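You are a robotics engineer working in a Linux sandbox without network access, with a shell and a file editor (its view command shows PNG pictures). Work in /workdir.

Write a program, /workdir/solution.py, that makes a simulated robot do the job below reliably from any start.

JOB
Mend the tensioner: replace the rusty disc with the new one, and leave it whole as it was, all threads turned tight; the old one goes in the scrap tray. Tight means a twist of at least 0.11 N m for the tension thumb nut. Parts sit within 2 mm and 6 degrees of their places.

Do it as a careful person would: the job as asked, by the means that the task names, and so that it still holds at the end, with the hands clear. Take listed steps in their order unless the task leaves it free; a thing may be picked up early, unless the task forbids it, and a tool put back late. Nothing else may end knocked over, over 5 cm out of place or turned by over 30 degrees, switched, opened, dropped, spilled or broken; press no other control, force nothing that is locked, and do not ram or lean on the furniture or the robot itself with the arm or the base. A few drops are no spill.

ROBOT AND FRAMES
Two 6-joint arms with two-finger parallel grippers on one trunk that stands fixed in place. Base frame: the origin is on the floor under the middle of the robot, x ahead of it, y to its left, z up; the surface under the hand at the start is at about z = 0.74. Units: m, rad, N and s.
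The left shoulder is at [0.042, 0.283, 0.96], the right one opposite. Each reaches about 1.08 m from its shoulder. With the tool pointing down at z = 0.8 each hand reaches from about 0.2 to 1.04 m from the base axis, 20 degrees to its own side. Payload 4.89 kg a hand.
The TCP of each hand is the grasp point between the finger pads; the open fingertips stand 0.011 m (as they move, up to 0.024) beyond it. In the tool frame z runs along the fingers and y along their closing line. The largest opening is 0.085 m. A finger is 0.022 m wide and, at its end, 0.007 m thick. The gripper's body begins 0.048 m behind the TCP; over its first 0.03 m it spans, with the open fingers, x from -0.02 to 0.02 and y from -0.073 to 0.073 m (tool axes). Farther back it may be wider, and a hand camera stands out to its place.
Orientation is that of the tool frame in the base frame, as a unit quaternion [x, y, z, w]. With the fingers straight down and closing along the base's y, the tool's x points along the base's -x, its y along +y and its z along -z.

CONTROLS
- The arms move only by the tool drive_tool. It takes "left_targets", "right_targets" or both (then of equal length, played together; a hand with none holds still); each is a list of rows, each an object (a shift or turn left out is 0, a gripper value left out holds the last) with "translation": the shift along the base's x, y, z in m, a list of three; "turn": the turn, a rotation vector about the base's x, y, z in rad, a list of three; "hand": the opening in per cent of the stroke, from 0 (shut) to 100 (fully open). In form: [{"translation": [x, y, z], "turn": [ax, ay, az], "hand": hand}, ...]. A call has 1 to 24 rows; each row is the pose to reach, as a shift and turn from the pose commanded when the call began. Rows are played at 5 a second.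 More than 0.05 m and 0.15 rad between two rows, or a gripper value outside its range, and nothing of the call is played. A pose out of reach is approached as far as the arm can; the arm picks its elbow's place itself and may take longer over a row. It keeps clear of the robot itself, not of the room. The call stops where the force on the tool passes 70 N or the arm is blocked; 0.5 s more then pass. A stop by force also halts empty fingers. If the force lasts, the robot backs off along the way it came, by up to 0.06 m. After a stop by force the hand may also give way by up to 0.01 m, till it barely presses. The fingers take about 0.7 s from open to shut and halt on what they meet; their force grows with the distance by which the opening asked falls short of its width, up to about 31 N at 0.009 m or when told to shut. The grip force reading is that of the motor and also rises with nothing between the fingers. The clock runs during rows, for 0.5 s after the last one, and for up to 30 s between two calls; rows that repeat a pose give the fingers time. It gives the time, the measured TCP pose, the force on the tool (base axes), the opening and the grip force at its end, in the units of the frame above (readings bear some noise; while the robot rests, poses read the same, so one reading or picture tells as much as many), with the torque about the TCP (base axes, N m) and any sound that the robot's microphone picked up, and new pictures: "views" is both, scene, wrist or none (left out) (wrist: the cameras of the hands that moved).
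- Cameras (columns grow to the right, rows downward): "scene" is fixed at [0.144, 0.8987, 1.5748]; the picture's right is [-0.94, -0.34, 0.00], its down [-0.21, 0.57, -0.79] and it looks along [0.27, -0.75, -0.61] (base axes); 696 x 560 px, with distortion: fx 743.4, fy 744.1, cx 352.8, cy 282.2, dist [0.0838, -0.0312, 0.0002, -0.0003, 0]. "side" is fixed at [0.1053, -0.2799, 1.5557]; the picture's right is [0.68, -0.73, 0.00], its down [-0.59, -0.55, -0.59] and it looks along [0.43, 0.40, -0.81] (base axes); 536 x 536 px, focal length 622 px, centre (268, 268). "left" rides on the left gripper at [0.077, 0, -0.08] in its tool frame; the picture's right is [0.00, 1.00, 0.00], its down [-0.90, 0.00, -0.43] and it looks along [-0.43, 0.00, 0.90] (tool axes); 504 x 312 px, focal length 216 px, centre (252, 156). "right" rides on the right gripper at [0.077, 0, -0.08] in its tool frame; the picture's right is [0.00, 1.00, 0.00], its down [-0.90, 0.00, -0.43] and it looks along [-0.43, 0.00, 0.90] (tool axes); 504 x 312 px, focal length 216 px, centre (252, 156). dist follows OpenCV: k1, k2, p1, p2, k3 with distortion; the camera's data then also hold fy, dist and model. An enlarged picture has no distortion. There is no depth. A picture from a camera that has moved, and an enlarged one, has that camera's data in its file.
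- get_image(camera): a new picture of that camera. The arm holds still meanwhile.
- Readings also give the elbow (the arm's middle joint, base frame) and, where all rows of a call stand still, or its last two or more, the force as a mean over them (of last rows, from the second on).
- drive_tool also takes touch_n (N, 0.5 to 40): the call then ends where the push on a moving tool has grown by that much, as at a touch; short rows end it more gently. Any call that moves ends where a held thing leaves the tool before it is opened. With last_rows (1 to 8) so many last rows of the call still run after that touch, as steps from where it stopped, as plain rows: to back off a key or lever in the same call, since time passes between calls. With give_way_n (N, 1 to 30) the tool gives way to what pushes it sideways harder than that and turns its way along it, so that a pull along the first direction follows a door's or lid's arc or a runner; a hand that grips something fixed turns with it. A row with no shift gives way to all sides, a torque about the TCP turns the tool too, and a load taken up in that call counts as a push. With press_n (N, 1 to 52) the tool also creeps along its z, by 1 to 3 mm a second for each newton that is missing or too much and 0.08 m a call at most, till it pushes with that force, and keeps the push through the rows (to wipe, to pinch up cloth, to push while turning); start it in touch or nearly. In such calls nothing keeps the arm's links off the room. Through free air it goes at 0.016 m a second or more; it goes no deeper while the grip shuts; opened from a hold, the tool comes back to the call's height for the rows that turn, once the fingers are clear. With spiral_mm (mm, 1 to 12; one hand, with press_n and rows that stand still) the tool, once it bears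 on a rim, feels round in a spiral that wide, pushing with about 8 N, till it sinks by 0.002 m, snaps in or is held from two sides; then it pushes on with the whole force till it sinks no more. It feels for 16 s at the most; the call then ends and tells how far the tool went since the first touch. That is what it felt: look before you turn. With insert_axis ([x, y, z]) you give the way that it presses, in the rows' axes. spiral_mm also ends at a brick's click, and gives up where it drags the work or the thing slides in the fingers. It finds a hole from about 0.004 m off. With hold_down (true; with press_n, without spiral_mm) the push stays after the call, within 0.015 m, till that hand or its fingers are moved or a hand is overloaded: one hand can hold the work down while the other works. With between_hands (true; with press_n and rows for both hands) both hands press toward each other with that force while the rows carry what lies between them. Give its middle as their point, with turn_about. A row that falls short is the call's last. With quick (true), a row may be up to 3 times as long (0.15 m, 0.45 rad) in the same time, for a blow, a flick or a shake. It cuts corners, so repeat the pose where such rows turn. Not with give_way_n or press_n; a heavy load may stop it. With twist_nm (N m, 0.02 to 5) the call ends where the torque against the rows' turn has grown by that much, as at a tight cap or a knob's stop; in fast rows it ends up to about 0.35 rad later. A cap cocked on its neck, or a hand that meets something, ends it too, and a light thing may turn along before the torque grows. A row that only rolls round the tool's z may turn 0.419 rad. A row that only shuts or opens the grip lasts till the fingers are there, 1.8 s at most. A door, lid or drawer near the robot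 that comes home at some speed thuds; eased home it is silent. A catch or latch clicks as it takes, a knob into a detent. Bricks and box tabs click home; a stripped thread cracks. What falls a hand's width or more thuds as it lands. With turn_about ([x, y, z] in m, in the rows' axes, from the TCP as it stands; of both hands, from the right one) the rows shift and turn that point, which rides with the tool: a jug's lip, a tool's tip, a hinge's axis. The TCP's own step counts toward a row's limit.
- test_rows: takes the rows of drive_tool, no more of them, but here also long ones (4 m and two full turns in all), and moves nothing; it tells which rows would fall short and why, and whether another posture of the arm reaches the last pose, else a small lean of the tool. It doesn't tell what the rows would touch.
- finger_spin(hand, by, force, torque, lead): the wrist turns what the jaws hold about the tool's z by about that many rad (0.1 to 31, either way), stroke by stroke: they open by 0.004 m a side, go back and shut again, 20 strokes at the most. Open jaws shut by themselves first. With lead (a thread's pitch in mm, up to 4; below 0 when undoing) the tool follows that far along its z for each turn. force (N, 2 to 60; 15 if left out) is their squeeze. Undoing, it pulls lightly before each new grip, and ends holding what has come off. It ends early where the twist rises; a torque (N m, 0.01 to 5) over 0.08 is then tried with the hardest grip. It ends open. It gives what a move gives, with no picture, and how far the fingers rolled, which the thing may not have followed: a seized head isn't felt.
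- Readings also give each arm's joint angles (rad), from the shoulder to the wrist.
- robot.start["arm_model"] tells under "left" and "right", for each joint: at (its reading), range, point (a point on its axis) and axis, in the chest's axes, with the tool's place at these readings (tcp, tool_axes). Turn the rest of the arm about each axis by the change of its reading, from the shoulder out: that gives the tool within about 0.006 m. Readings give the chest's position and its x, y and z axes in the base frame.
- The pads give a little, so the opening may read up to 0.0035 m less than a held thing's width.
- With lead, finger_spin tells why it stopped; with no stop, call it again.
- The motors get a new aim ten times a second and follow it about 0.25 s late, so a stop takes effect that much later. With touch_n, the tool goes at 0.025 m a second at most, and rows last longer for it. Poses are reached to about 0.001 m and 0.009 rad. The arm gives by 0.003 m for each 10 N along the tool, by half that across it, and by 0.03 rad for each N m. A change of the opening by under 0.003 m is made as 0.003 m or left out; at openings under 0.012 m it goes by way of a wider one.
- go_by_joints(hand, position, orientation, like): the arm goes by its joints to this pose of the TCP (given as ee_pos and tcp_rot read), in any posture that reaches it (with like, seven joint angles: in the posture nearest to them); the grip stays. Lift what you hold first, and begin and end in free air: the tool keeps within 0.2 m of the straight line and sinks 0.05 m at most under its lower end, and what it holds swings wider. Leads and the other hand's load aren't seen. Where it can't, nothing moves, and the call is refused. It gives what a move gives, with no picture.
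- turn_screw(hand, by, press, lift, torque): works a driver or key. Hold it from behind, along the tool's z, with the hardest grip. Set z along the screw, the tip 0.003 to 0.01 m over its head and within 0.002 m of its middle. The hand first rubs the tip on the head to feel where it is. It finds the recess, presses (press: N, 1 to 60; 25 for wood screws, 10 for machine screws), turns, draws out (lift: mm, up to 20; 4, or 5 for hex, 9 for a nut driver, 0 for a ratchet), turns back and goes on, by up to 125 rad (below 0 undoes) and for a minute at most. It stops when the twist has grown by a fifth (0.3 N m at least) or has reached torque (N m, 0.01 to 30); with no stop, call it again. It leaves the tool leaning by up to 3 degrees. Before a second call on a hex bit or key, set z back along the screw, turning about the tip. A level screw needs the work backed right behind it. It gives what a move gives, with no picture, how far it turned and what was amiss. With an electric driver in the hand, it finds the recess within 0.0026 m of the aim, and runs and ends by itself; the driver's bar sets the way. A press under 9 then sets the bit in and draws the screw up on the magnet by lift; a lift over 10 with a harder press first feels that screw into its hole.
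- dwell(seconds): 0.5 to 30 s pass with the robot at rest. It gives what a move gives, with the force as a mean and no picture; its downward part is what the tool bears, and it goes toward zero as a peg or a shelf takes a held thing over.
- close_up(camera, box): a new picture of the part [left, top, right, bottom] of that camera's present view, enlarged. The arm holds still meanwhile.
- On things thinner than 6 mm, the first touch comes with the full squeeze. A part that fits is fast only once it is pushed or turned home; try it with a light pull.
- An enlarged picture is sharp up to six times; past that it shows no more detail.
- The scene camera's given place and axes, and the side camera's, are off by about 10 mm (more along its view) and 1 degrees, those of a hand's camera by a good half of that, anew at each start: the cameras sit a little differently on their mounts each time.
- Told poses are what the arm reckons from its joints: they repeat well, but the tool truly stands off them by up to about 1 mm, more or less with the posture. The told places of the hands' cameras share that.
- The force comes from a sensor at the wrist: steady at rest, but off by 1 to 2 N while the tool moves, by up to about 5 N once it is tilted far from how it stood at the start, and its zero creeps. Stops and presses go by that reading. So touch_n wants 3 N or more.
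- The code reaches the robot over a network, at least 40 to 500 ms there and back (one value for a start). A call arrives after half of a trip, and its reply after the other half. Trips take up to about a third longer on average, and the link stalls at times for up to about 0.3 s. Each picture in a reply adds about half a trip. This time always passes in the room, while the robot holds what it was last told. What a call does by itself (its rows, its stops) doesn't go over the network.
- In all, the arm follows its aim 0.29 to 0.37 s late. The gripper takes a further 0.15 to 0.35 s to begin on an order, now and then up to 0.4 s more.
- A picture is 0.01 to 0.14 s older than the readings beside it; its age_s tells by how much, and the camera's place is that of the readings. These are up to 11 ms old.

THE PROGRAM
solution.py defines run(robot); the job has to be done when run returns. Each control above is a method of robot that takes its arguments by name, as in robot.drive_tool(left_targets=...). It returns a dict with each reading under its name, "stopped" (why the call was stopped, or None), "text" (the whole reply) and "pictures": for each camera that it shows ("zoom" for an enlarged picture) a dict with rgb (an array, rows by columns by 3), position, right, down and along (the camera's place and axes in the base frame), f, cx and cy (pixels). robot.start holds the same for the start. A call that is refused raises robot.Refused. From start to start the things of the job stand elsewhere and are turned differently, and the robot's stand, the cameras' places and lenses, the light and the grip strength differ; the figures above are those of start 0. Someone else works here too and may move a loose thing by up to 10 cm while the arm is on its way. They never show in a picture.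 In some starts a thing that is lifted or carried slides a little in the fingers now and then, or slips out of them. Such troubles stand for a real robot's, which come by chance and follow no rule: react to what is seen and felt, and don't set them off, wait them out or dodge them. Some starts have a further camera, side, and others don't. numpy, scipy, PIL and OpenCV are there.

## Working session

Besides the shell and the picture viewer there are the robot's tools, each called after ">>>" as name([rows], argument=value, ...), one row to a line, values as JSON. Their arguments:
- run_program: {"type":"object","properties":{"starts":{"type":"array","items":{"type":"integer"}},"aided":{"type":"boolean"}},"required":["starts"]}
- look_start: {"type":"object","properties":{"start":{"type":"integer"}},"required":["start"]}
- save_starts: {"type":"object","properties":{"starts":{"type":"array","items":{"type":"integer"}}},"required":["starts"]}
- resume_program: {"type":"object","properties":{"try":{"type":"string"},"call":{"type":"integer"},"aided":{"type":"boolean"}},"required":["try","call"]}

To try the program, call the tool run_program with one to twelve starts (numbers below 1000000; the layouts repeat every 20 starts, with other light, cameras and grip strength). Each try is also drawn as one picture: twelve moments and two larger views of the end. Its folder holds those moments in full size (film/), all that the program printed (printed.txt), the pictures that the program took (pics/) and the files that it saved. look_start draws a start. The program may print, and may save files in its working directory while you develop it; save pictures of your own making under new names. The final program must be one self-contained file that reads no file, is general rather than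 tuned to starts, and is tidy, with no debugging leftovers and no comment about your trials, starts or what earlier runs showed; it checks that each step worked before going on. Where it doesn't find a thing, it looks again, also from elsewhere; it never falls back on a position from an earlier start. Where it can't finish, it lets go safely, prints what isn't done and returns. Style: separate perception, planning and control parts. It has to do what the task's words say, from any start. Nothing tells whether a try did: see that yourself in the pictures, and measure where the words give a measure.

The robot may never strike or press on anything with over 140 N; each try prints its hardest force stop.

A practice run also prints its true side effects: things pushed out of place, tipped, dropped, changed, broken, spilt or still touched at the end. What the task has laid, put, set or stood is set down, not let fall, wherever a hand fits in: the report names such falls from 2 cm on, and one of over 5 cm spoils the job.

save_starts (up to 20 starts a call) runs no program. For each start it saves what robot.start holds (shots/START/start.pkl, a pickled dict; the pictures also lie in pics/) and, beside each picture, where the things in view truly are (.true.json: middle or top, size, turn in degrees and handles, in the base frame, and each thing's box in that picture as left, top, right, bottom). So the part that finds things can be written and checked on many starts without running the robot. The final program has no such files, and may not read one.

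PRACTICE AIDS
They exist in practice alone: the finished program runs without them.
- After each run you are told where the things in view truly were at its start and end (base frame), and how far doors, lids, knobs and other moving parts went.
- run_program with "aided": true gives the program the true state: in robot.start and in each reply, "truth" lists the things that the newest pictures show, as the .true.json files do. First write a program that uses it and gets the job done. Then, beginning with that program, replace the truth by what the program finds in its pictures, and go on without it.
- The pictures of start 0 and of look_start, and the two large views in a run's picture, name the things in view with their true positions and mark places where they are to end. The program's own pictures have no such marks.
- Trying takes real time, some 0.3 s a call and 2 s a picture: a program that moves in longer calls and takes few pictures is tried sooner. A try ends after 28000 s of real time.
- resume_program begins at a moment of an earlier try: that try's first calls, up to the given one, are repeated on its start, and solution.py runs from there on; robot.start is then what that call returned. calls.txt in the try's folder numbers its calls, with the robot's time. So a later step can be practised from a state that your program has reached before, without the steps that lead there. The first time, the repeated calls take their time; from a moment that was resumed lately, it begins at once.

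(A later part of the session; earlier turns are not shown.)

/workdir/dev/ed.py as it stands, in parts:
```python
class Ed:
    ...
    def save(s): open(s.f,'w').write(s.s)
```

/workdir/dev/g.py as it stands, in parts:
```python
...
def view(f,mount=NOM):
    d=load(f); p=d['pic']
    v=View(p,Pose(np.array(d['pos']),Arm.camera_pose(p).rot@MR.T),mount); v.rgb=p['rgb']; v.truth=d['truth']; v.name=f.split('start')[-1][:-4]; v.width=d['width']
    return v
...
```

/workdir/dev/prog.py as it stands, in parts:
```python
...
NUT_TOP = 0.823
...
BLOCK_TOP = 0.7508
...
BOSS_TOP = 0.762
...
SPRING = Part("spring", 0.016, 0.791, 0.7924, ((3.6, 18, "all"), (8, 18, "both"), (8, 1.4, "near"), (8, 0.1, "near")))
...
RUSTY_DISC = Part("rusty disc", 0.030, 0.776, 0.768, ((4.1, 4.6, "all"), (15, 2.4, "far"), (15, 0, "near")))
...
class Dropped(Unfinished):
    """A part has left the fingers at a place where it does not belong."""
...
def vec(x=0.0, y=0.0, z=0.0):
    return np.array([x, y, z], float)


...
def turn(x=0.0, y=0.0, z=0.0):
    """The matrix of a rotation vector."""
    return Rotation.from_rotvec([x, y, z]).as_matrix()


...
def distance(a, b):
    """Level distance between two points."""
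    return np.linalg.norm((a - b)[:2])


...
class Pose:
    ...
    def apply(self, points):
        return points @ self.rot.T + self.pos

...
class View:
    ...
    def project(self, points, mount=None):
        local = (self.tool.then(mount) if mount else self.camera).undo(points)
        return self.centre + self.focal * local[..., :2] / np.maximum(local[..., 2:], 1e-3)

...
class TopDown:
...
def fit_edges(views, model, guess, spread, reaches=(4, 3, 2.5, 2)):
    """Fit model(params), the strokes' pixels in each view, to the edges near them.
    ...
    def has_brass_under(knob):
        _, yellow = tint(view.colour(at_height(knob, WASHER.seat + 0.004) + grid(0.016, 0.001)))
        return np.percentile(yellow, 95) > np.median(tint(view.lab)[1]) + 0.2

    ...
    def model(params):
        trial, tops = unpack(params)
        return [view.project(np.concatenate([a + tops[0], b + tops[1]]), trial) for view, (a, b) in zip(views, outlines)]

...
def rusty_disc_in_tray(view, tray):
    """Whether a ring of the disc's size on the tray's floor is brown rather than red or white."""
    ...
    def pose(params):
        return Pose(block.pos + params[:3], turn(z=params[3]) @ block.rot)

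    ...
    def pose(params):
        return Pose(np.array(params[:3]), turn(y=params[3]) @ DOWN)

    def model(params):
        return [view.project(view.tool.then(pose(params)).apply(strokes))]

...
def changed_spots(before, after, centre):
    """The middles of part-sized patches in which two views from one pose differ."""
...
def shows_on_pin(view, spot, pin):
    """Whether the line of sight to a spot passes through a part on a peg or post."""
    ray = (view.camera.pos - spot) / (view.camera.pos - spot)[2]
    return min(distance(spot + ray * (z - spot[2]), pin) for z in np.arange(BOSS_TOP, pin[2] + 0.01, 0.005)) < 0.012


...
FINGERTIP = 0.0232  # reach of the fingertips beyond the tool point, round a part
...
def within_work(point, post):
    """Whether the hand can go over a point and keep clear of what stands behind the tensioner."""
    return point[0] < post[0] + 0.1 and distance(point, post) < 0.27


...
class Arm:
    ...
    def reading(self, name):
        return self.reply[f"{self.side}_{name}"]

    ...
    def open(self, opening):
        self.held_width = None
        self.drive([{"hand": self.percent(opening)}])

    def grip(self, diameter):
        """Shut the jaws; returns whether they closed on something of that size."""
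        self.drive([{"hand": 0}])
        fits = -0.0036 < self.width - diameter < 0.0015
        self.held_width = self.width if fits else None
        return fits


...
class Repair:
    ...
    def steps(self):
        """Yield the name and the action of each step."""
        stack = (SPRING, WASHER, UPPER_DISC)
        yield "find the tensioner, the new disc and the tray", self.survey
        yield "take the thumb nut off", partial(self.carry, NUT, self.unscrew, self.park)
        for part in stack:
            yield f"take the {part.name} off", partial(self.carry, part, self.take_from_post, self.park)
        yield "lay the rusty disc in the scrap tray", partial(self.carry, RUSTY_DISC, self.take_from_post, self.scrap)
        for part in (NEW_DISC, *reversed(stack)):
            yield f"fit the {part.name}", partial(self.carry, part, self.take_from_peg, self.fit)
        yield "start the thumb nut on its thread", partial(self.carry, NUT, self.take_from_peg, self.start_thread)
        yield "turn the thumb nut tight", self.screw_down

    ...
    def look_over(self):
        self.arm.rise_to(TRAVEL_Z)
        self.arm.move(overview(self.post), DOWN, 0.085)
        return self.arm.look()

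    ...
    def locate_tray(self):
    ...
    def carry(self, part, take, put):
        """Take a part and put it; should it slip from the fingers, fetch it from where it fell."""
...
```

```bash
cd /workdir && sed -n 760,1100p dev/prog.py; cat dev/build.py
```

```text
                    break
            else:
                views[-1].camera = views[-1].tool.then(arm.mount)
                self.posts, self.post = nuts, find_rusty_post(views[-1], nuts)
                if self.post is not None:
                    arm.raise_level(self.feel_nut_top() - NUT_TOP)
                    return
        raise Unfinished("no post with a rusty disc was found")

    def feel_nut_top(self):
        arm = self.arm
        arm.move(at_height(self.post, TRAVEL_Z), DOWN, opening=0.008)
        lowest = at_height(self.post, NUT_TOP + FINGERTIP_NARROW - 0.02)
        heights = []
        for step in (0.003, 0.001, 0.001, 0.001):
            if not arm.move(lowest, step=step, touch=3):
                break
            heights.append(arm.pose.pos[2] - FINGERTIP_NARROW)
            arm.move(arm.aim.pos + vec(z=0.003))
            if len(heights) > 1 and abs(heights[-1] - heights[-2]) < 0.0012:
                return heights[-1]
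        raise Unfinished("the top of the thumb nut was not felt")

    def free_pegs(self):
        return [peg for peg in range(len(PEGS)) if peg not in self.pegs.values()]

    def locate_block(self):
        """Measure the loose peg block from straight above; returns that view."""
        for _ in range(5):
            self.arm.rise_to(TRAVEL_Z)
            self.arm.move(overhead(self.block.pos), DOWN)
            view = self.arm.look(at_height(self.block.pos, BLOCK_TOP), 0.095)
            rough = find_block(view)
            if rough is None:
                self.block = self.seek("the peg block", find_block, lookouts_near(self.block.pos))
                continue
            centred = distance(rough.pos, self.block.pos) < 0.015
            self.block, quality = fit_block(view, rough, self.free_pegs())
            if centred and quality > 0.5:
                return view
        raise Unfinished("the peg block could not be measured")

    def hover_over_peg(self, peg, opening=None):
        """Go over a peg and make sure that the block is still there; returns the peg's axis."""
        axis = None
        for _ in range(4):
            self.locate_block()
            earlier, axis = axis, self.block.apply(PEGS[peg])
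            self.arm.move(at_height(axis, PEG_HOVER_Z), pointing_down(peg_yaw(self.block)), opening)
            if earlier is not None and distance(earlier, axis) < 0.002:
                return axis
            again, quality = fit_block(self.arm.look(at_height(axis, BOSS_TOP), 0.09), self.block, self.free_pegs())
            if quality > 0.35 and distance(again.apply(PEGS[peg]), axis) < 0.004:
                return axis
        raise Unfinished("the peg block does not stay put")

    def locate_tray(self):
        for _ in range(5):
            self.arm.rise_to(TRAVEL_Z)
            self.arm.move(overhead(self.tray), DOWN)
            view = self.arm.look(self.tray, 0.095)
            tray = find_tray(view)
            if tray is not None and distance(tray, self.tray) < 0.015:
                self.tray = tray
                return view
            self.tray = self.seek("the scrap tray", find_tray, lookouts_near(self.tray)) if tray is None else tray
        raise Unfinished("the scrap tray could not be measured")

    def look_at_fingers(self):
        return self.arm.look(self.arm.pose.apply(vec(z=self.depth - 0.005)), 0.026)

    def measure_grip(self, part):
        """See how the part lies in the fingers now; where it cannot be made out, as it was gripped."""
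        for _ in range(3):
            grip, quality = measure_held(self.look_at_fingers(), part, self.depth)
            if quality > 0.5:
                self.depth = grip.pos[2]
                return grip
            self.arm.move(self.arm.aim.pos + vec(z=0.015))
        return Pose(vec(z=self.depth), DOWN)

    # ---- taking parts ----

    def carry(self, part, take, put):
        """Take a part and put it; should it slip from the fingers, fetch it from where it fell."""
        for _ in range(4):
            try:
                take(part)
                return put(part)
            except Dropped as dropped:
                take = partial(self.retrieve, lost_at=dropped.place)
        raise Unfinished(f"the {part.name} keeps slipping from the fingers")

    def close_on(self, part, underside, depth):
        """From above it, grip the part whose underside is at a point; returns whether it is held."""
        arm = self.arm
        arm.move(underside + vec(z=FINGERTIP + 0.022), opening=part.diameter + JAW_PLAY)
        blocked = arm.move(underside + vec(z=depth), step=0.005, touch=6)
        self.depth = arm.pose.pos[2] - underside[2]
        if not blocked and arm.grip(part.diameter):
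            return True
        arm.open(part.diameter + JAW_PLAY)
        return False

    def grip_on_post(self, part):
        for lift in (0.0, 0.0008, -0.0008):
            self.arm.rise_to(TRAVEL_Z)
            self.arm.move(at_height(self.post, TRAVEL_Z), DOWN, part.diameter + JAW_PLAY)
            if self.close_on(part, at_height(self.post, part.seat), grip_depth(part, True) + lift):
                return
        raise Unfinished(f"the {part.name} could not be gripped on the post")

    def take_from_post(self, part):
        self.grip_on_post(part)
        self.arm.rise_to(TRAVEL_Z)

    def take_from_peg(self, part):
        for _ in range(3):
            axis = self.hover_over_peg(self.pegs[part], part.diameter + JAW_PLAY)
            held = self.close_on(part, at_height(axis, BOSS_TOP), grip_depth(part, False))
            if held:
                del self.pegs[part]
            self.arm.rise_to(TRAVEL_Z)
            if held:
                return
        raise Unfinished(f"the {part.name} could not be gripped on its peg")

    def pull_is_resisted(self):
        start = self.arm.aim.pos
        resisted = self.arm.move(start + vec(z=0.005), step=0.001, touch=5)
        if resisted:
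            self.arm.move(start)
        return resisted

    def regrip(self, wrist):
        """Let go of the nut, wind the wrist to an angle and take hold again."""
        self.arm.open(NUT.diameter + JAW_PLAY)
        self.arm.roll(wrist - self.arm.wrist)
        if not self.arm.grip(NUT.diameter):
            raise Unfinished("the thumb nut is not between the fingers")

    def unscrew(self, part):
        arm, stroke = self.arm, 2 * WRIST_LIMIT
        self.grip_on_post(part)
        while self.pull_is_resisted():
            self.strokes += 1
            if self.strokes > 12:
                raise Unfinished("the thumb nut does not come off")
            self.regrip(-WRIST_LIMIT)
            arm.roll(stroke, rise=PITCH * stroke / (2 * np.pi))
        arm.rise_to(TRAVEL_Z)
        arm.roll(-arm.wrist)

    # ---- fetching a part that has fallen ----

    def retrieve(self, part, lost_at):
        """Take up a fallen part from where it is seen to lie, or else from the pin that it was over."""
        arm = self.arm
        arm.open(part.diameter + JAW_PLAY)
        arm.rise_to(TRAVEL_Z)
        arm.roll(-arm.wrist)
        pins = [at_height(self.block.apply(peg), PIN_TOP) for peg in PEGS] + list(self.posts)
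        place = self.locate_fallen(part, lost_at, pins)
        if place is not None:
            return self.take_from_bench(part, place)
        if distance(lost_at, self.post) < 0.01:
            return self.unscrew(part) if part is NUT else self.take_from_post(part)
        for peg in self.free_pegs():
            if distance(lost_at, pins[peg]) < 0.01:
                self.pegs[part] = peg
                return self.take_from_peg(part)
        raise Unfinished(f"the {part.name} has fallen and is not seen lying flat within reach")

    def locate_fallen(self, part, lost_at, pins):
        """Look closely wherever something new shows off the pins, and below where the part was lost."""

        def off_pins(point):
            return all(distance(point, pin) > 0.01 for pin in pins)

        view = self.look_over()
        spots = changed_spots(self.reference, view, self.post)
        spots = [spot for spot in spots if within_work(spot, self.post) and not any(shows_on_pin(view, spot, pin) for pin in pins)]
        spots = sorted(spots, key=lambda spot: distance(spot, lost_at))[:3] + [at_height(lost_at, BLOCK_TOP)]
        for spot in filter(off_pins, spots):
            self.arm.move(overhead(spot), DOWN)
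            place = find_flat_part(self.arm.look(spot, 0.04), part, spot)
            if place is not None and off_pins(place):
                return place
        return None

    def take_from_bench(self, part, place):
        """Feel down beside the part to what it lies on and grip it there, from one side or another."""
        arm = self.arm
        for yaw in (0, 0.8, -0.8, 1.5):
            arm.move(at_height(place, TRAVEL_Z), pointing_down(yaw), part.diameter + JAW_PLAY)
            arm.move(at_height(place, TABLE_Z + FINGERTIP - 0.003), step=0.003, touch=4)
            arm.move(arm.aim.pos + vec(z=0.001))
            if arm.pose.pos[2] - FINGERTIP < place[2] + 0.012 and arm.grip(part.diameter):
                break
            self.release(part)
        else:
            raise Unfinished(f"the fallen {part.name} could not be picked up")
        self.depth = FINGERTIP
        arm.rise_to(TRAVEL_Z)
        if part is not RUSTY_DISC and not held_right_way_up(self.look_at_fingers(), part, self.depth):
            raise Unfinished(f"the fallen {part.name} lies the wrong way up")

    # ---- putting parts ----

    def lower(self, grip, axis, yaw, entry, rest):
        """Lower the held part along an axis, feeling from the height of entry down to rest.

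        Returns the height that its underside reached.
        """
        above, below = (tool_for(grip, at_height(axis, z), yaw) for z in (entry + 0.004, rest))
        self.arm.move(above.pos, above.rot)
        for touch in (4, 6):
            if not self.arm.move(below.pos, step=0.003, touch=touch) or self.underside(grip) < rest + 0.004:
                break
        return self.underside(grip)

    def underside(self, grip):
        return self.arm.pose.apply(grip.pos)[2]

    def release(self, part):
        self.arm.open(part.diameter + JAW_PLAY)
        self.arm.rise_to(TRAVEL_Z)

    def park(self, part):
        peg = self.free_pegs()[0]
        for nudge in NUDGES:
            axis = self.hover_over_peg(peg)
            grip = self.measure_grip(part)
            rest = max(BOSS_TOP - 0.002, (BOSS_TOP + 0.001 if part is SPRING else BLOCK_TOP + 0.003) + FINGERTIP - grip.pos[2])
            if self.lower(grip, axis + nudge, peg_yaw(self.block), PIN_TOP, rest) < min(rest + 0.0045, PIN_TOP - 0.002):
                self.pegs[part] = peg
                self.release(part)
                return
        raise Unfinished(f"the {part.name} does not go onto its peg")

    def scrap(self, part):
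        self.locate_tray()
        floor = self.tray
        self.arm.move(at_height(floor, 0.80))
        self.arm.move(floor + vec(z=FINGERTIP - 0.004), step=0.003, touch=4)
        self.release(part)
        if not rusty_disc_in_tray(self.locate_tray(), self.tray):
            raise Dropped(floor)
        self.reference = self.look_over()

    def hover_over_post(self, part):
        self.arm.rise_to(TRAVEL_Z)
        self.arm.move(at_height(self.post, TRAVEL_Z), DOWN)
        return self.measure_grip(part)

    def fit(self, part):
        for attempt, nudge in enumerate(NUDGES):
            grip = self.hover_over_post(part)
            rest = lowest_underside(part, grip)
            reached = self.lower(grip, self.post + nudge, 0, STUD_TOP, rest - 0.001)
            if attempt and reached > STUD_TOP - 0.004:
                self.arm.feel_for_hole()
                reached = self.underside(grip)
            if reached < rest + 0.0025:
                self.release(part)
                return
        raise Unfinished(f"the {part.name} does not go down the post")

    def start_thread(self, part):
        arm = self.arm
        for nudge in NUDGES:
            self.hover_over_post(part)
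            arm.roll(WRIST_LIMIT - arm.wrist)
            grip = self.measure_grip(part)
            axis = at_height(self.post + nudge, STUD_TOP)
            heading = -arm.aim.rot[:, 0]
            self.lower(grip, axis, np.arctan2(heading[1], heading[0]), STUD_TOP, STUD_TOP - 0.003)
            jammed = any(arm.roll(-WRIST_LIMIT, pivot=axis, press_n=5, twist_nm=0.08, touch_n=18) for _ in range(2))
            if not jammed and self.pull_is_resisted():
                return
            if jammed:
                arm.roll(min(WRIST_LIMIT, WRIST_LIMIT - arm.wrist), pivot=axis)
            arm.rise_to(TRAVEL_Z)
            arm.roll(-arm.wrist)
        raise Unfinished("the thumb nut does not take the thread")

    def screw_down(self):
        arm, stroke = self.arm, 2 * WRIST_LIMIT
        arm.open(NUT.diameter + JAW_PLAY)
        arm.rise_to(TRAVEL_Z - 0.015)
        arm.roll(-arm.wrist)
        arm.move(at_height(self.post, TRAVEL_Z - 0.015), DOWN)
        arm.move(at_height(self.post, STUD_TOP - PITCH + grip_depth(NUT, True)))
        for _ in range(self.strokes - 3):
            self.regrip(WRIST_LIMIT)
            if arm.roll(-stroke, rise=-PITCH * stroke / (2 * np.pi), twist_nm=0.1):
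                break
        self.regrip(0)
        tight = any(arm.tighten(TIGHT_TWIST) for _ in range(4))
        arm.open(NUT.diameter + JAW_PLAY)
        arm.rise_to(TRAVEL_Z)
        arm.roll(-arm.wrist)
        if not tight:
            raise Unfinished("the thumb nut does not get tight")
        if abs(self.feel_nut_top() - NUT_TOP) > 0.0015:
            raise Unfinished("the post is not as high as it was")

    def withdraw(self):
        """Set down whatever is still held and take the hand away."""
        arm = self.arm
        if arm.held_width:
            arm.held_width = None
            arm.move(at_height(arm.aim.pos, TABLE_Z + FINGERTIP - 0.003), step=0.005, touch=4)
            arm.open(arm.width + JAW_PLAY)
        arm.rise_to(TRAVEL_Z + 0.05)
        arm.roll(-arm.wrist)
        arm.move(LOOKOUTS[0], DOWN, 0.085)


def run(robot):
    repair = Repair(robot)
    steps = list(repair.steps())
    done = 0
    try:
        for _, step in steps:
            step()
            done += 1
        print("The tensioner is mended and the rusty disc lies in the scrap tray.")
    except (Unfinished, robot.Refused) as problem:
        print(f"Stopped: {problem}. Not done: {'; '.join(name for name, _ in steps[done:])}.")
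    try:
        repair.withdraw()
    except (Unfinished, robot.Refused) as problem:
        print(f"The hand could not be taken clear: {problem}.")
import sys
s=open('/workdir/dev/prog.py').read()
if 'final' not in sys.argv:
    s+='''
TRACED_FUNCS='changed_spots find_flat_part held_right_way_up find_nut_pair calibrate find_rusty_post find_tray rusty_disc_in_tray find_block fit_block find_new_disc measure_held'.split()
TRACED_METHODS='retrieve take_from_bench feel_nut_top close_on lower pull_is_resisted park fit scrap start_thread screw_down unscrew take_from_post take_from_peg'.split()
'''
    for f in sys.argv[1:]: s+='\n'+open(f).read()
    s+=open('/workdir/dev/hooks.py').read()
open('/workdir/solution.py','w').write(s)
```

```bash
cd /workdir && cp dev/prog.py dev/prog_v3.py && cat dev/ed.py && cat dev/inj_drop.py dev/inj_move.py && python3 - <<'EOF'
import re
p='/workdir/dev/prog.py'
s=open(p).read()
def rep(a,b):
    global s
    assert s.count(a)==1,(s.count(a),a)
    s=s.replace(a,b)
rep('''        yield "lay the rusty disc in the scrap tray", partial(self.carry, RUSTY_DISC, self.take_from_post, self.scrap)
''','''        yield "lay the rusty disc in the scrap tray", self.discard_rusty_disc
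''')
rep('''            raise Dropped(floor)
        self.reference = self.look_over()
''','''            raise Dropped(floor)

    def discard_rusty_disc(self):
        """Carry the rusty disc to the tray; if it slips in there and cannot be taken up again, it stays."""
        try:
            self.carry(RUSTY_DISC, self.take_from_post, self.scrap)
        except Unfinished:
            if self.arm.held_width or not rusty_disc_in_tray(self.locate_tray(), self.tray):
                raise
        self.reference = self.look_over()
''')
open(p,'w').write(s)
EOF
python3 - <<'EOF'
import ast,re
s=open('/workdir/dev/prog.py').read()
t=ast.parse(s)
names=set()
for n in ast.walk(t):
    if isinstance(n,(ast.FunctionDef,ast.ClassDef)): names.add(n.name)
for n in t.body:
    if isinstance(n,ast.Assign):
        for x in n.targets:
            if isinstance(x,ast.Name): names.add(x.id)
    if isinstance(n,(ast.Import,ast.ImportFrom)):
        for a in n.names: names.add(a.asname or a.name)
for k in sorted(names):
    if len(re.findall(r'\b'+k+r'\b',s))<2: print('unused',k)
print(max(len(l) for l in s.splitlines()))
print([i+1 for i,l in enumerate(s.splitlines()) if len(l)>125])
print(re.findall(r'open\(.*',s)[:3], 'print:',len(re.findall(r'\bprint\(',s)), 'truth' in s)
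EOF
```

```text
class Ed:
    def __init__(s,f='/workdir/dev/prog.py'): s.f=f; s.s=open(f).read()
    def rep(s,a,b,n=1):
        assert s.s.count(a)==n,(a,s.s.count(a)); s.s=s.s.replace(a,b)
    def between(s,a,b,new):
        i=s.s.index(a); j=s.s.index(b,i); s.s=s.s[:i]+new+s.s[j:]
    def save(s): open(s.f,'w').write(s.s)
# dev only: in some carries the fingers let go once, at a random moment of the free way
DROP_SHARE=0.45
_carry=Repair.carry
_drive=Arm.drive
_S={}
def _carry2(self,part,take,put):
    rng=_S.setdefault('rng',np.random.default_rng(int(abs(self.arm.robot.start['left_ee_pos'][0])*1e4)+DROP_SEED))
    _S['left']=None
    n=_S['n']=_S.get('n',0)+1
    far=_S.setdefault('far',int(rng.integers(2,11)))
    if n==far: _S['left']=rng.uniform(0.08,0.2)
    elif rng.random()<DROP_SHARE: _S['left']=rng.uniform(0.002,0.03)
    _S['part']=part.name
    return _carry(self,part,take,put)
def _drive2(self,rows,**o):
    if self.side=='left' and self.held_width and _S.get('left') is not None and not o and 'translation' in rows[0]:
        T=np.array([r['translation'] for r in rows]); L=np.linalg.norm(T[-1])
        if L>0.008:
            if L>_S['left']:
                f=_S['left']/L; _S['left']=None
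                n=max(1,int(np.ceil(f*len(rows))))+1
                _drive(self,[{'translation':(T[-1]*f*k/n).tolist(),'turn':(np.array(rows[-1]['turn'])*f*k/n).tolist()} for k in range(1,n+1)])
                _log('! drop',_S['part'],self.pose.pos.round(3)); print('drop',_S['n'],_S['part'][:5],self.pose.pos.round(3),end='; ')
                _drive(self,[{'hand':self.percent(self.width+0.006)}]); _drive(self,[{'hand':0}])
                self.aim=self.pose
                self.reply={**self.reply,'stopped':'stopped in row 3 (left hand): the held thing left the tool'}
                return self.reply['stopped']
            _S['left']-=L
    return _drive(self,rows,**o)
Repair.carry=_carry2; Arm.drive=_drive2
DROP_SEED=0
# dev only: the believed places of block and tray are falsified, as if someone had moved them
_R=np.random.default_rng(5); _N={}
def _off(self,p,lo=0.03):
    while True:
        a=_R.uniform(0,6.28); d=_R.uniform(lo,0.1)*vec(np.cos(a),np.sin(a))
        if (p+d)[0]<self.post[0]+0.07 and distance(p+d,self.post)>0.16 and distance(p+d,self.posts[0])>0.14 and distance(p+d,self.posts[1])>0.14 and (p+d)[1]>self.post[1]-0.27: return d
_lb=Repair.locate_block; _lt=Repair.locate_tray
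def _lb2(self):
    n=_N['b']=_N.get('b',0)+1
    if n%3==1: d=_off(self,self.block.pos); self.block=Pose(self.block.pos+d,self.block.rot); _log('! block before',d)
    v=_lb(self)
    if n in (6,11): d=_off(self,self.block.pos); self.block=Pose(self.block.pos+d,self.block.rot); _log('! block after',d)
    return v
def _lt2(self):
    n=_N['t']=_N.get('t',0)+1
    if n==1: d=_off(self,self.tray); self.tray=self.tray+d; _log('! tray before',d)
    v=_lt(self)
    if n==1: d=_off(self,self.tray,0.085); self.tray=self.tray+d; _log('! tray after',d)
    return v
Repair.locate_block=_lb2; Repair.locate_tray=_lt2
132
[306, 328, 407, 491, 571, 941, 993]
['open(self, opening):', 'open(part.diameter + JAW_PLAY)', 'open(NUT.diameter + JAW_PLAY)'] print: 3 False
```

```bash
cd /workdir && awk 'length>120{print FILENAME":"NR": "length": "$0}' dev/prog.py
```

```text
dev/prog.py:284: 123:             params -= spread * np.linalg.solve(pull @ slope + np.eye(len(guess)), pull @ error + (params - guess) / spread)
dev/prog.py:306: 131:             if np.all(sides < [0.05, 0.036]) and all(distance(middle, knob) > 0.012 for knob in knobs) and has_brass_under(middle):
dev/prog.py:328: 132:         return Pose(mount.pos + params[:3], turn(*params[3:6]) @ mount.rot), np.insert(params[6:].reshape(2, 2), 2, NUT_TOP, axis=1)
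dev/prog.py:337: 121:         return [view.project(np.concatenate([a + tops[0], b + tops[1]]), trial) for view, (a, b) in zip(views, outlines)]
dev/prog.py:407: 132:     params, quality = fit_edges([view], lambda p: [view.project(pose(p).apply(strokes))], np.zeros(4), [0.002, 0.002, 0.0007, 0.03])
dev/prog.py:491: 127: LOOKOUTS = [vec(0.48, 0.05, 1.10), vec(0.60, 0.05, 1.10), vec(0.52, 0.25, 1.08), vec(0.50, -0.12, 1.08), vec(0.40, 0.10, 1.10)]
dev/prog.py:571: 130:         return Pose(np.array(self.reading("ee_pos")) - vec(z=self.level), Rotation.from_quat(self.reading("tcp_rot")).as_matrix())
dev/prog.py:613: 122:         if self.held_width and (self.width < self.held_width - 0.004 or "left the tool" in (self.reply["stopped"] or "")):
dev/prog.py:650: 125:         rows = [{"translation": (axis * rise * share).tolist(), "turn": (axis * angle * share).tolist()} for share in shares]
dev/prog.py:941: 131:         spots = [spot for spot in spots if within_work(spot, self.post) and not any(shows_on_pin(view, spot, pin) for pin in pins)]
dev/prog.py:993: 127:             rest = max(BOSS_TOP - 0.002, (BOSS_TOP + 0.001 if part is SPRING else BLOCK_TOP + 0.003) + FINGERTIP - grip.pos[2])
```

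```bash
cd /workdir && python3 - <<'EOF'
import sys; sys.path.insert(0,'dev')
from ed import Ed
e=Ed()
e.rep('''            params -= spread * np.linalg.solve(pull @ slope + np.eye(len(guess)), pull @ error + (params - guess) / spread)
''','''            stiffness = pull @ slope + np.eye(len(guess))
            params -= spread * np.linalg.solve(stiffness, pull @ error + (params - guess) / spread)
''')
e.rep('''            if np.all(sides < [0.05, 0.036]) and all(distance(middle, knob) > 0.012 for knob in knobs) and has_brass_under(middle):
''','''            is_new = all(distance(middle, knob) > 0.012 for knob in knobs)
            if is_new and np.all(sides < [0.05, 0.036]) and has_brass_under(middle):
''')
e.rep('''        return Pose(mount.pos + params[:3], turn(*params[3:6]) @ mount.rot), np.insert(params[6:].reshape(2, 2), 2, NUT_TOP, axis=1)
''','''        tops = np.insert(params[6:].reshape(2, 2), 2, NUT_TOP, axis=1)
        return Pose(mount.pos + params[:3], turn(*params[3:6]) @ mount.rot), tops
''')
e.rep('''        return [view.project(np.concatenate([a + tops[0], b + tops[1]]), trial) for view, (a, b) in zip(views, outlines)]
''','''        placed = [np.concatenate([a + tops[0], b + tops[1]]) for a, b in outlines]
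        return [view.project(strokes, trial) for view, strokes in zip(views, placed)]
''')
e.rep('''    params, quality = fit_edges([view], lambda p: [view.project(pose(p).apply(strokes))], np.zeros(4), [0.002, 0.002, 0.0007, 0.03])
''','''    def model(params):
        return [view.project(pose(params).apply(strokes))]

    params, quality = fit_edges([view], model, np.zeros(4), [0.002, 0.002, 0.0007, 0.03])
''')
e.rep('''LOOKOUTS = [vec(0.48, 0.05, 1.10), vec(0.60, 0.05, 1.10), vec(0.52, 0.25, 1.08), vec(0.50, -0.12, 1.08), vec(0.40, 0.10, 1.10)]
''','''LOOKOUTS = [
    vec(0.48, 0.05, 1.10),
    vec(0.60, 0.05, 1.10),
    vec(0.52, 0.25, 1.08),
    vec(0.50, -0.12, 1.08),
    vec(0.40, 0.10, 1.10),
]
''')
e.rep('''        return Pose(np.array(self.reading("ee_pos")) - vec(z=self.level), Rotation.from_quat(self.reading("tcp_rot")).as_matrix())
''','''        rot = Rotation.from_quat(self.reading("tcp_rot")).as_matrix()
        return Pose(np.array(self.reading("ee_pos")) - vec(z=self.level), rot)
''')
e.rep('''        if self.held_width and (self.width < self.held_width - 0.004 or "left the tool" in (self.reply["stopped"] or "")):
''','''        lost = "left the tool" in (self.reply["stopped"] or "")
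        if self.held_width and (lost or self.width < self.held_width - 0.004):
''')
e.rep('''        rows = [{"translation": (axis * rise * share).tolist(), "turn": (axis * angle * share).tolist()} for share in shares]
''','''        shift, spin = axis * rise, axis * angle
        rows = [{"translation": (shift * share).tolist(), "turn": (spin * share).tolist()} for share in shares]
''')
e.rep('''        self.aim = Pose(self.aim.pos + axis * rise, turn(*axis * angle) @ self.aim.rot) if exact else self.pose
''','''        self.aim = Pose(self.aim.pos + shift, turn(*spin) @ self.aim.rot) if exact else self.pose
''')
e.rep('''        spots = changed_spots(self.reference, view, self.post)
        spots = [spot for spot in spots if within_work(spot, self.post) and not any(shows_on_pin(view, spot, pin) for pin in pins)]
''','''        spots = [spot for spot in changed_spots(self.reference, view, self.post) if within_work(spot, self.post)]
        spots = [spot for spot in spots if not any(shows_on_pin(view, spot, pin) for pin in pins)]
''')
e.rep('''            rest = max(BOSS_TOP - 0.002, (BOSS_TOP + 0.001 if part is SPRING else BLOCK_TOP + 0.003) + FINGERTIP - grip.pos[2])
''','''            lowest_tip = BOSS_TOP + 0.001 if part is SPRING else BLOCK_TOP + 0.003
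            rest = max(BOSS_TOP - 0.002, lowest_tip + FINGERTIP - grip.pos[2])
''')
e.save()
EOF
awk 'length>120{print FILENAME":"NR": "length": "$0}' dev/prog.py; python3 dev/build.py final && python3 -c "
import solution; print('ok')" && cmp solution.py dev/prog.py && wc -l solution.py; cat dev/ana.py | head -40
```

```text
ok
1118 solution.py
import sys,re,glob,numpy as np
for d in sys.argv[1:]:
    L=open(d+'/log.txt').read().split('\n')
    held=[re.match(r'\* measure_held (.*) -> \[\(\[(.*?)\] r\[(.*?)\]\) (.*)\]',l) for l in L]; held=[m for m in held if m]
    hs=' '.join(f"{m[1].split()[0][:2]}:{eval(m[2])[0]:+.1f},{eval(m[2])[2]:.1f}"+(f",t{(eval(m[3])[1]%360-180):.0f}" if abs(eval(m[3])[1]%360-180)>2 else '') for m in held)
    q=min([float(m[4]) for m in held] or [0])
    B=np.array([eval(m[1])[:2]+(float(m[2]),) for m in [re.match(r'\* fit_block -> \[\(\[(.*?)\] r.*\) (.*)\]',l) for l in L] if m] or [[0,0,0]])
    Tr=np.array([eval(l.split('->')[1]) for l in L if l.startswith('* find_tray -> [')] or [[0,0,0]])
    cal=[l.split()[-1][:4] for l in L if l.startswith('* calibrate')]
    low=[l.split()[-1][3:] for l in L if l.startswith('* lower')]
    top=[l.split()[-1] for l in L if l.startswith('* feel_nut_top')]
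    fs=[re.search(r"rolled: ([-\d.]+)",l)[1]+('' if 'torque asked' in l else '!') for l in L if ' finger ' in l]
    print(d.split('_start')[-1],'cal',*cal,'top',*top,'blk',np.ptp(B[:,:2],axis=0).round(1),'q%.2f'%B[:,2].min(),'tray',np.ptp(Tr[:,:2],axis=0).round(0),'spin',*fs,'hq%.2f'%q,[l for l in L if 'raised' in l][:1] or '')
    print('    ',hs); print('    ',*low)
```

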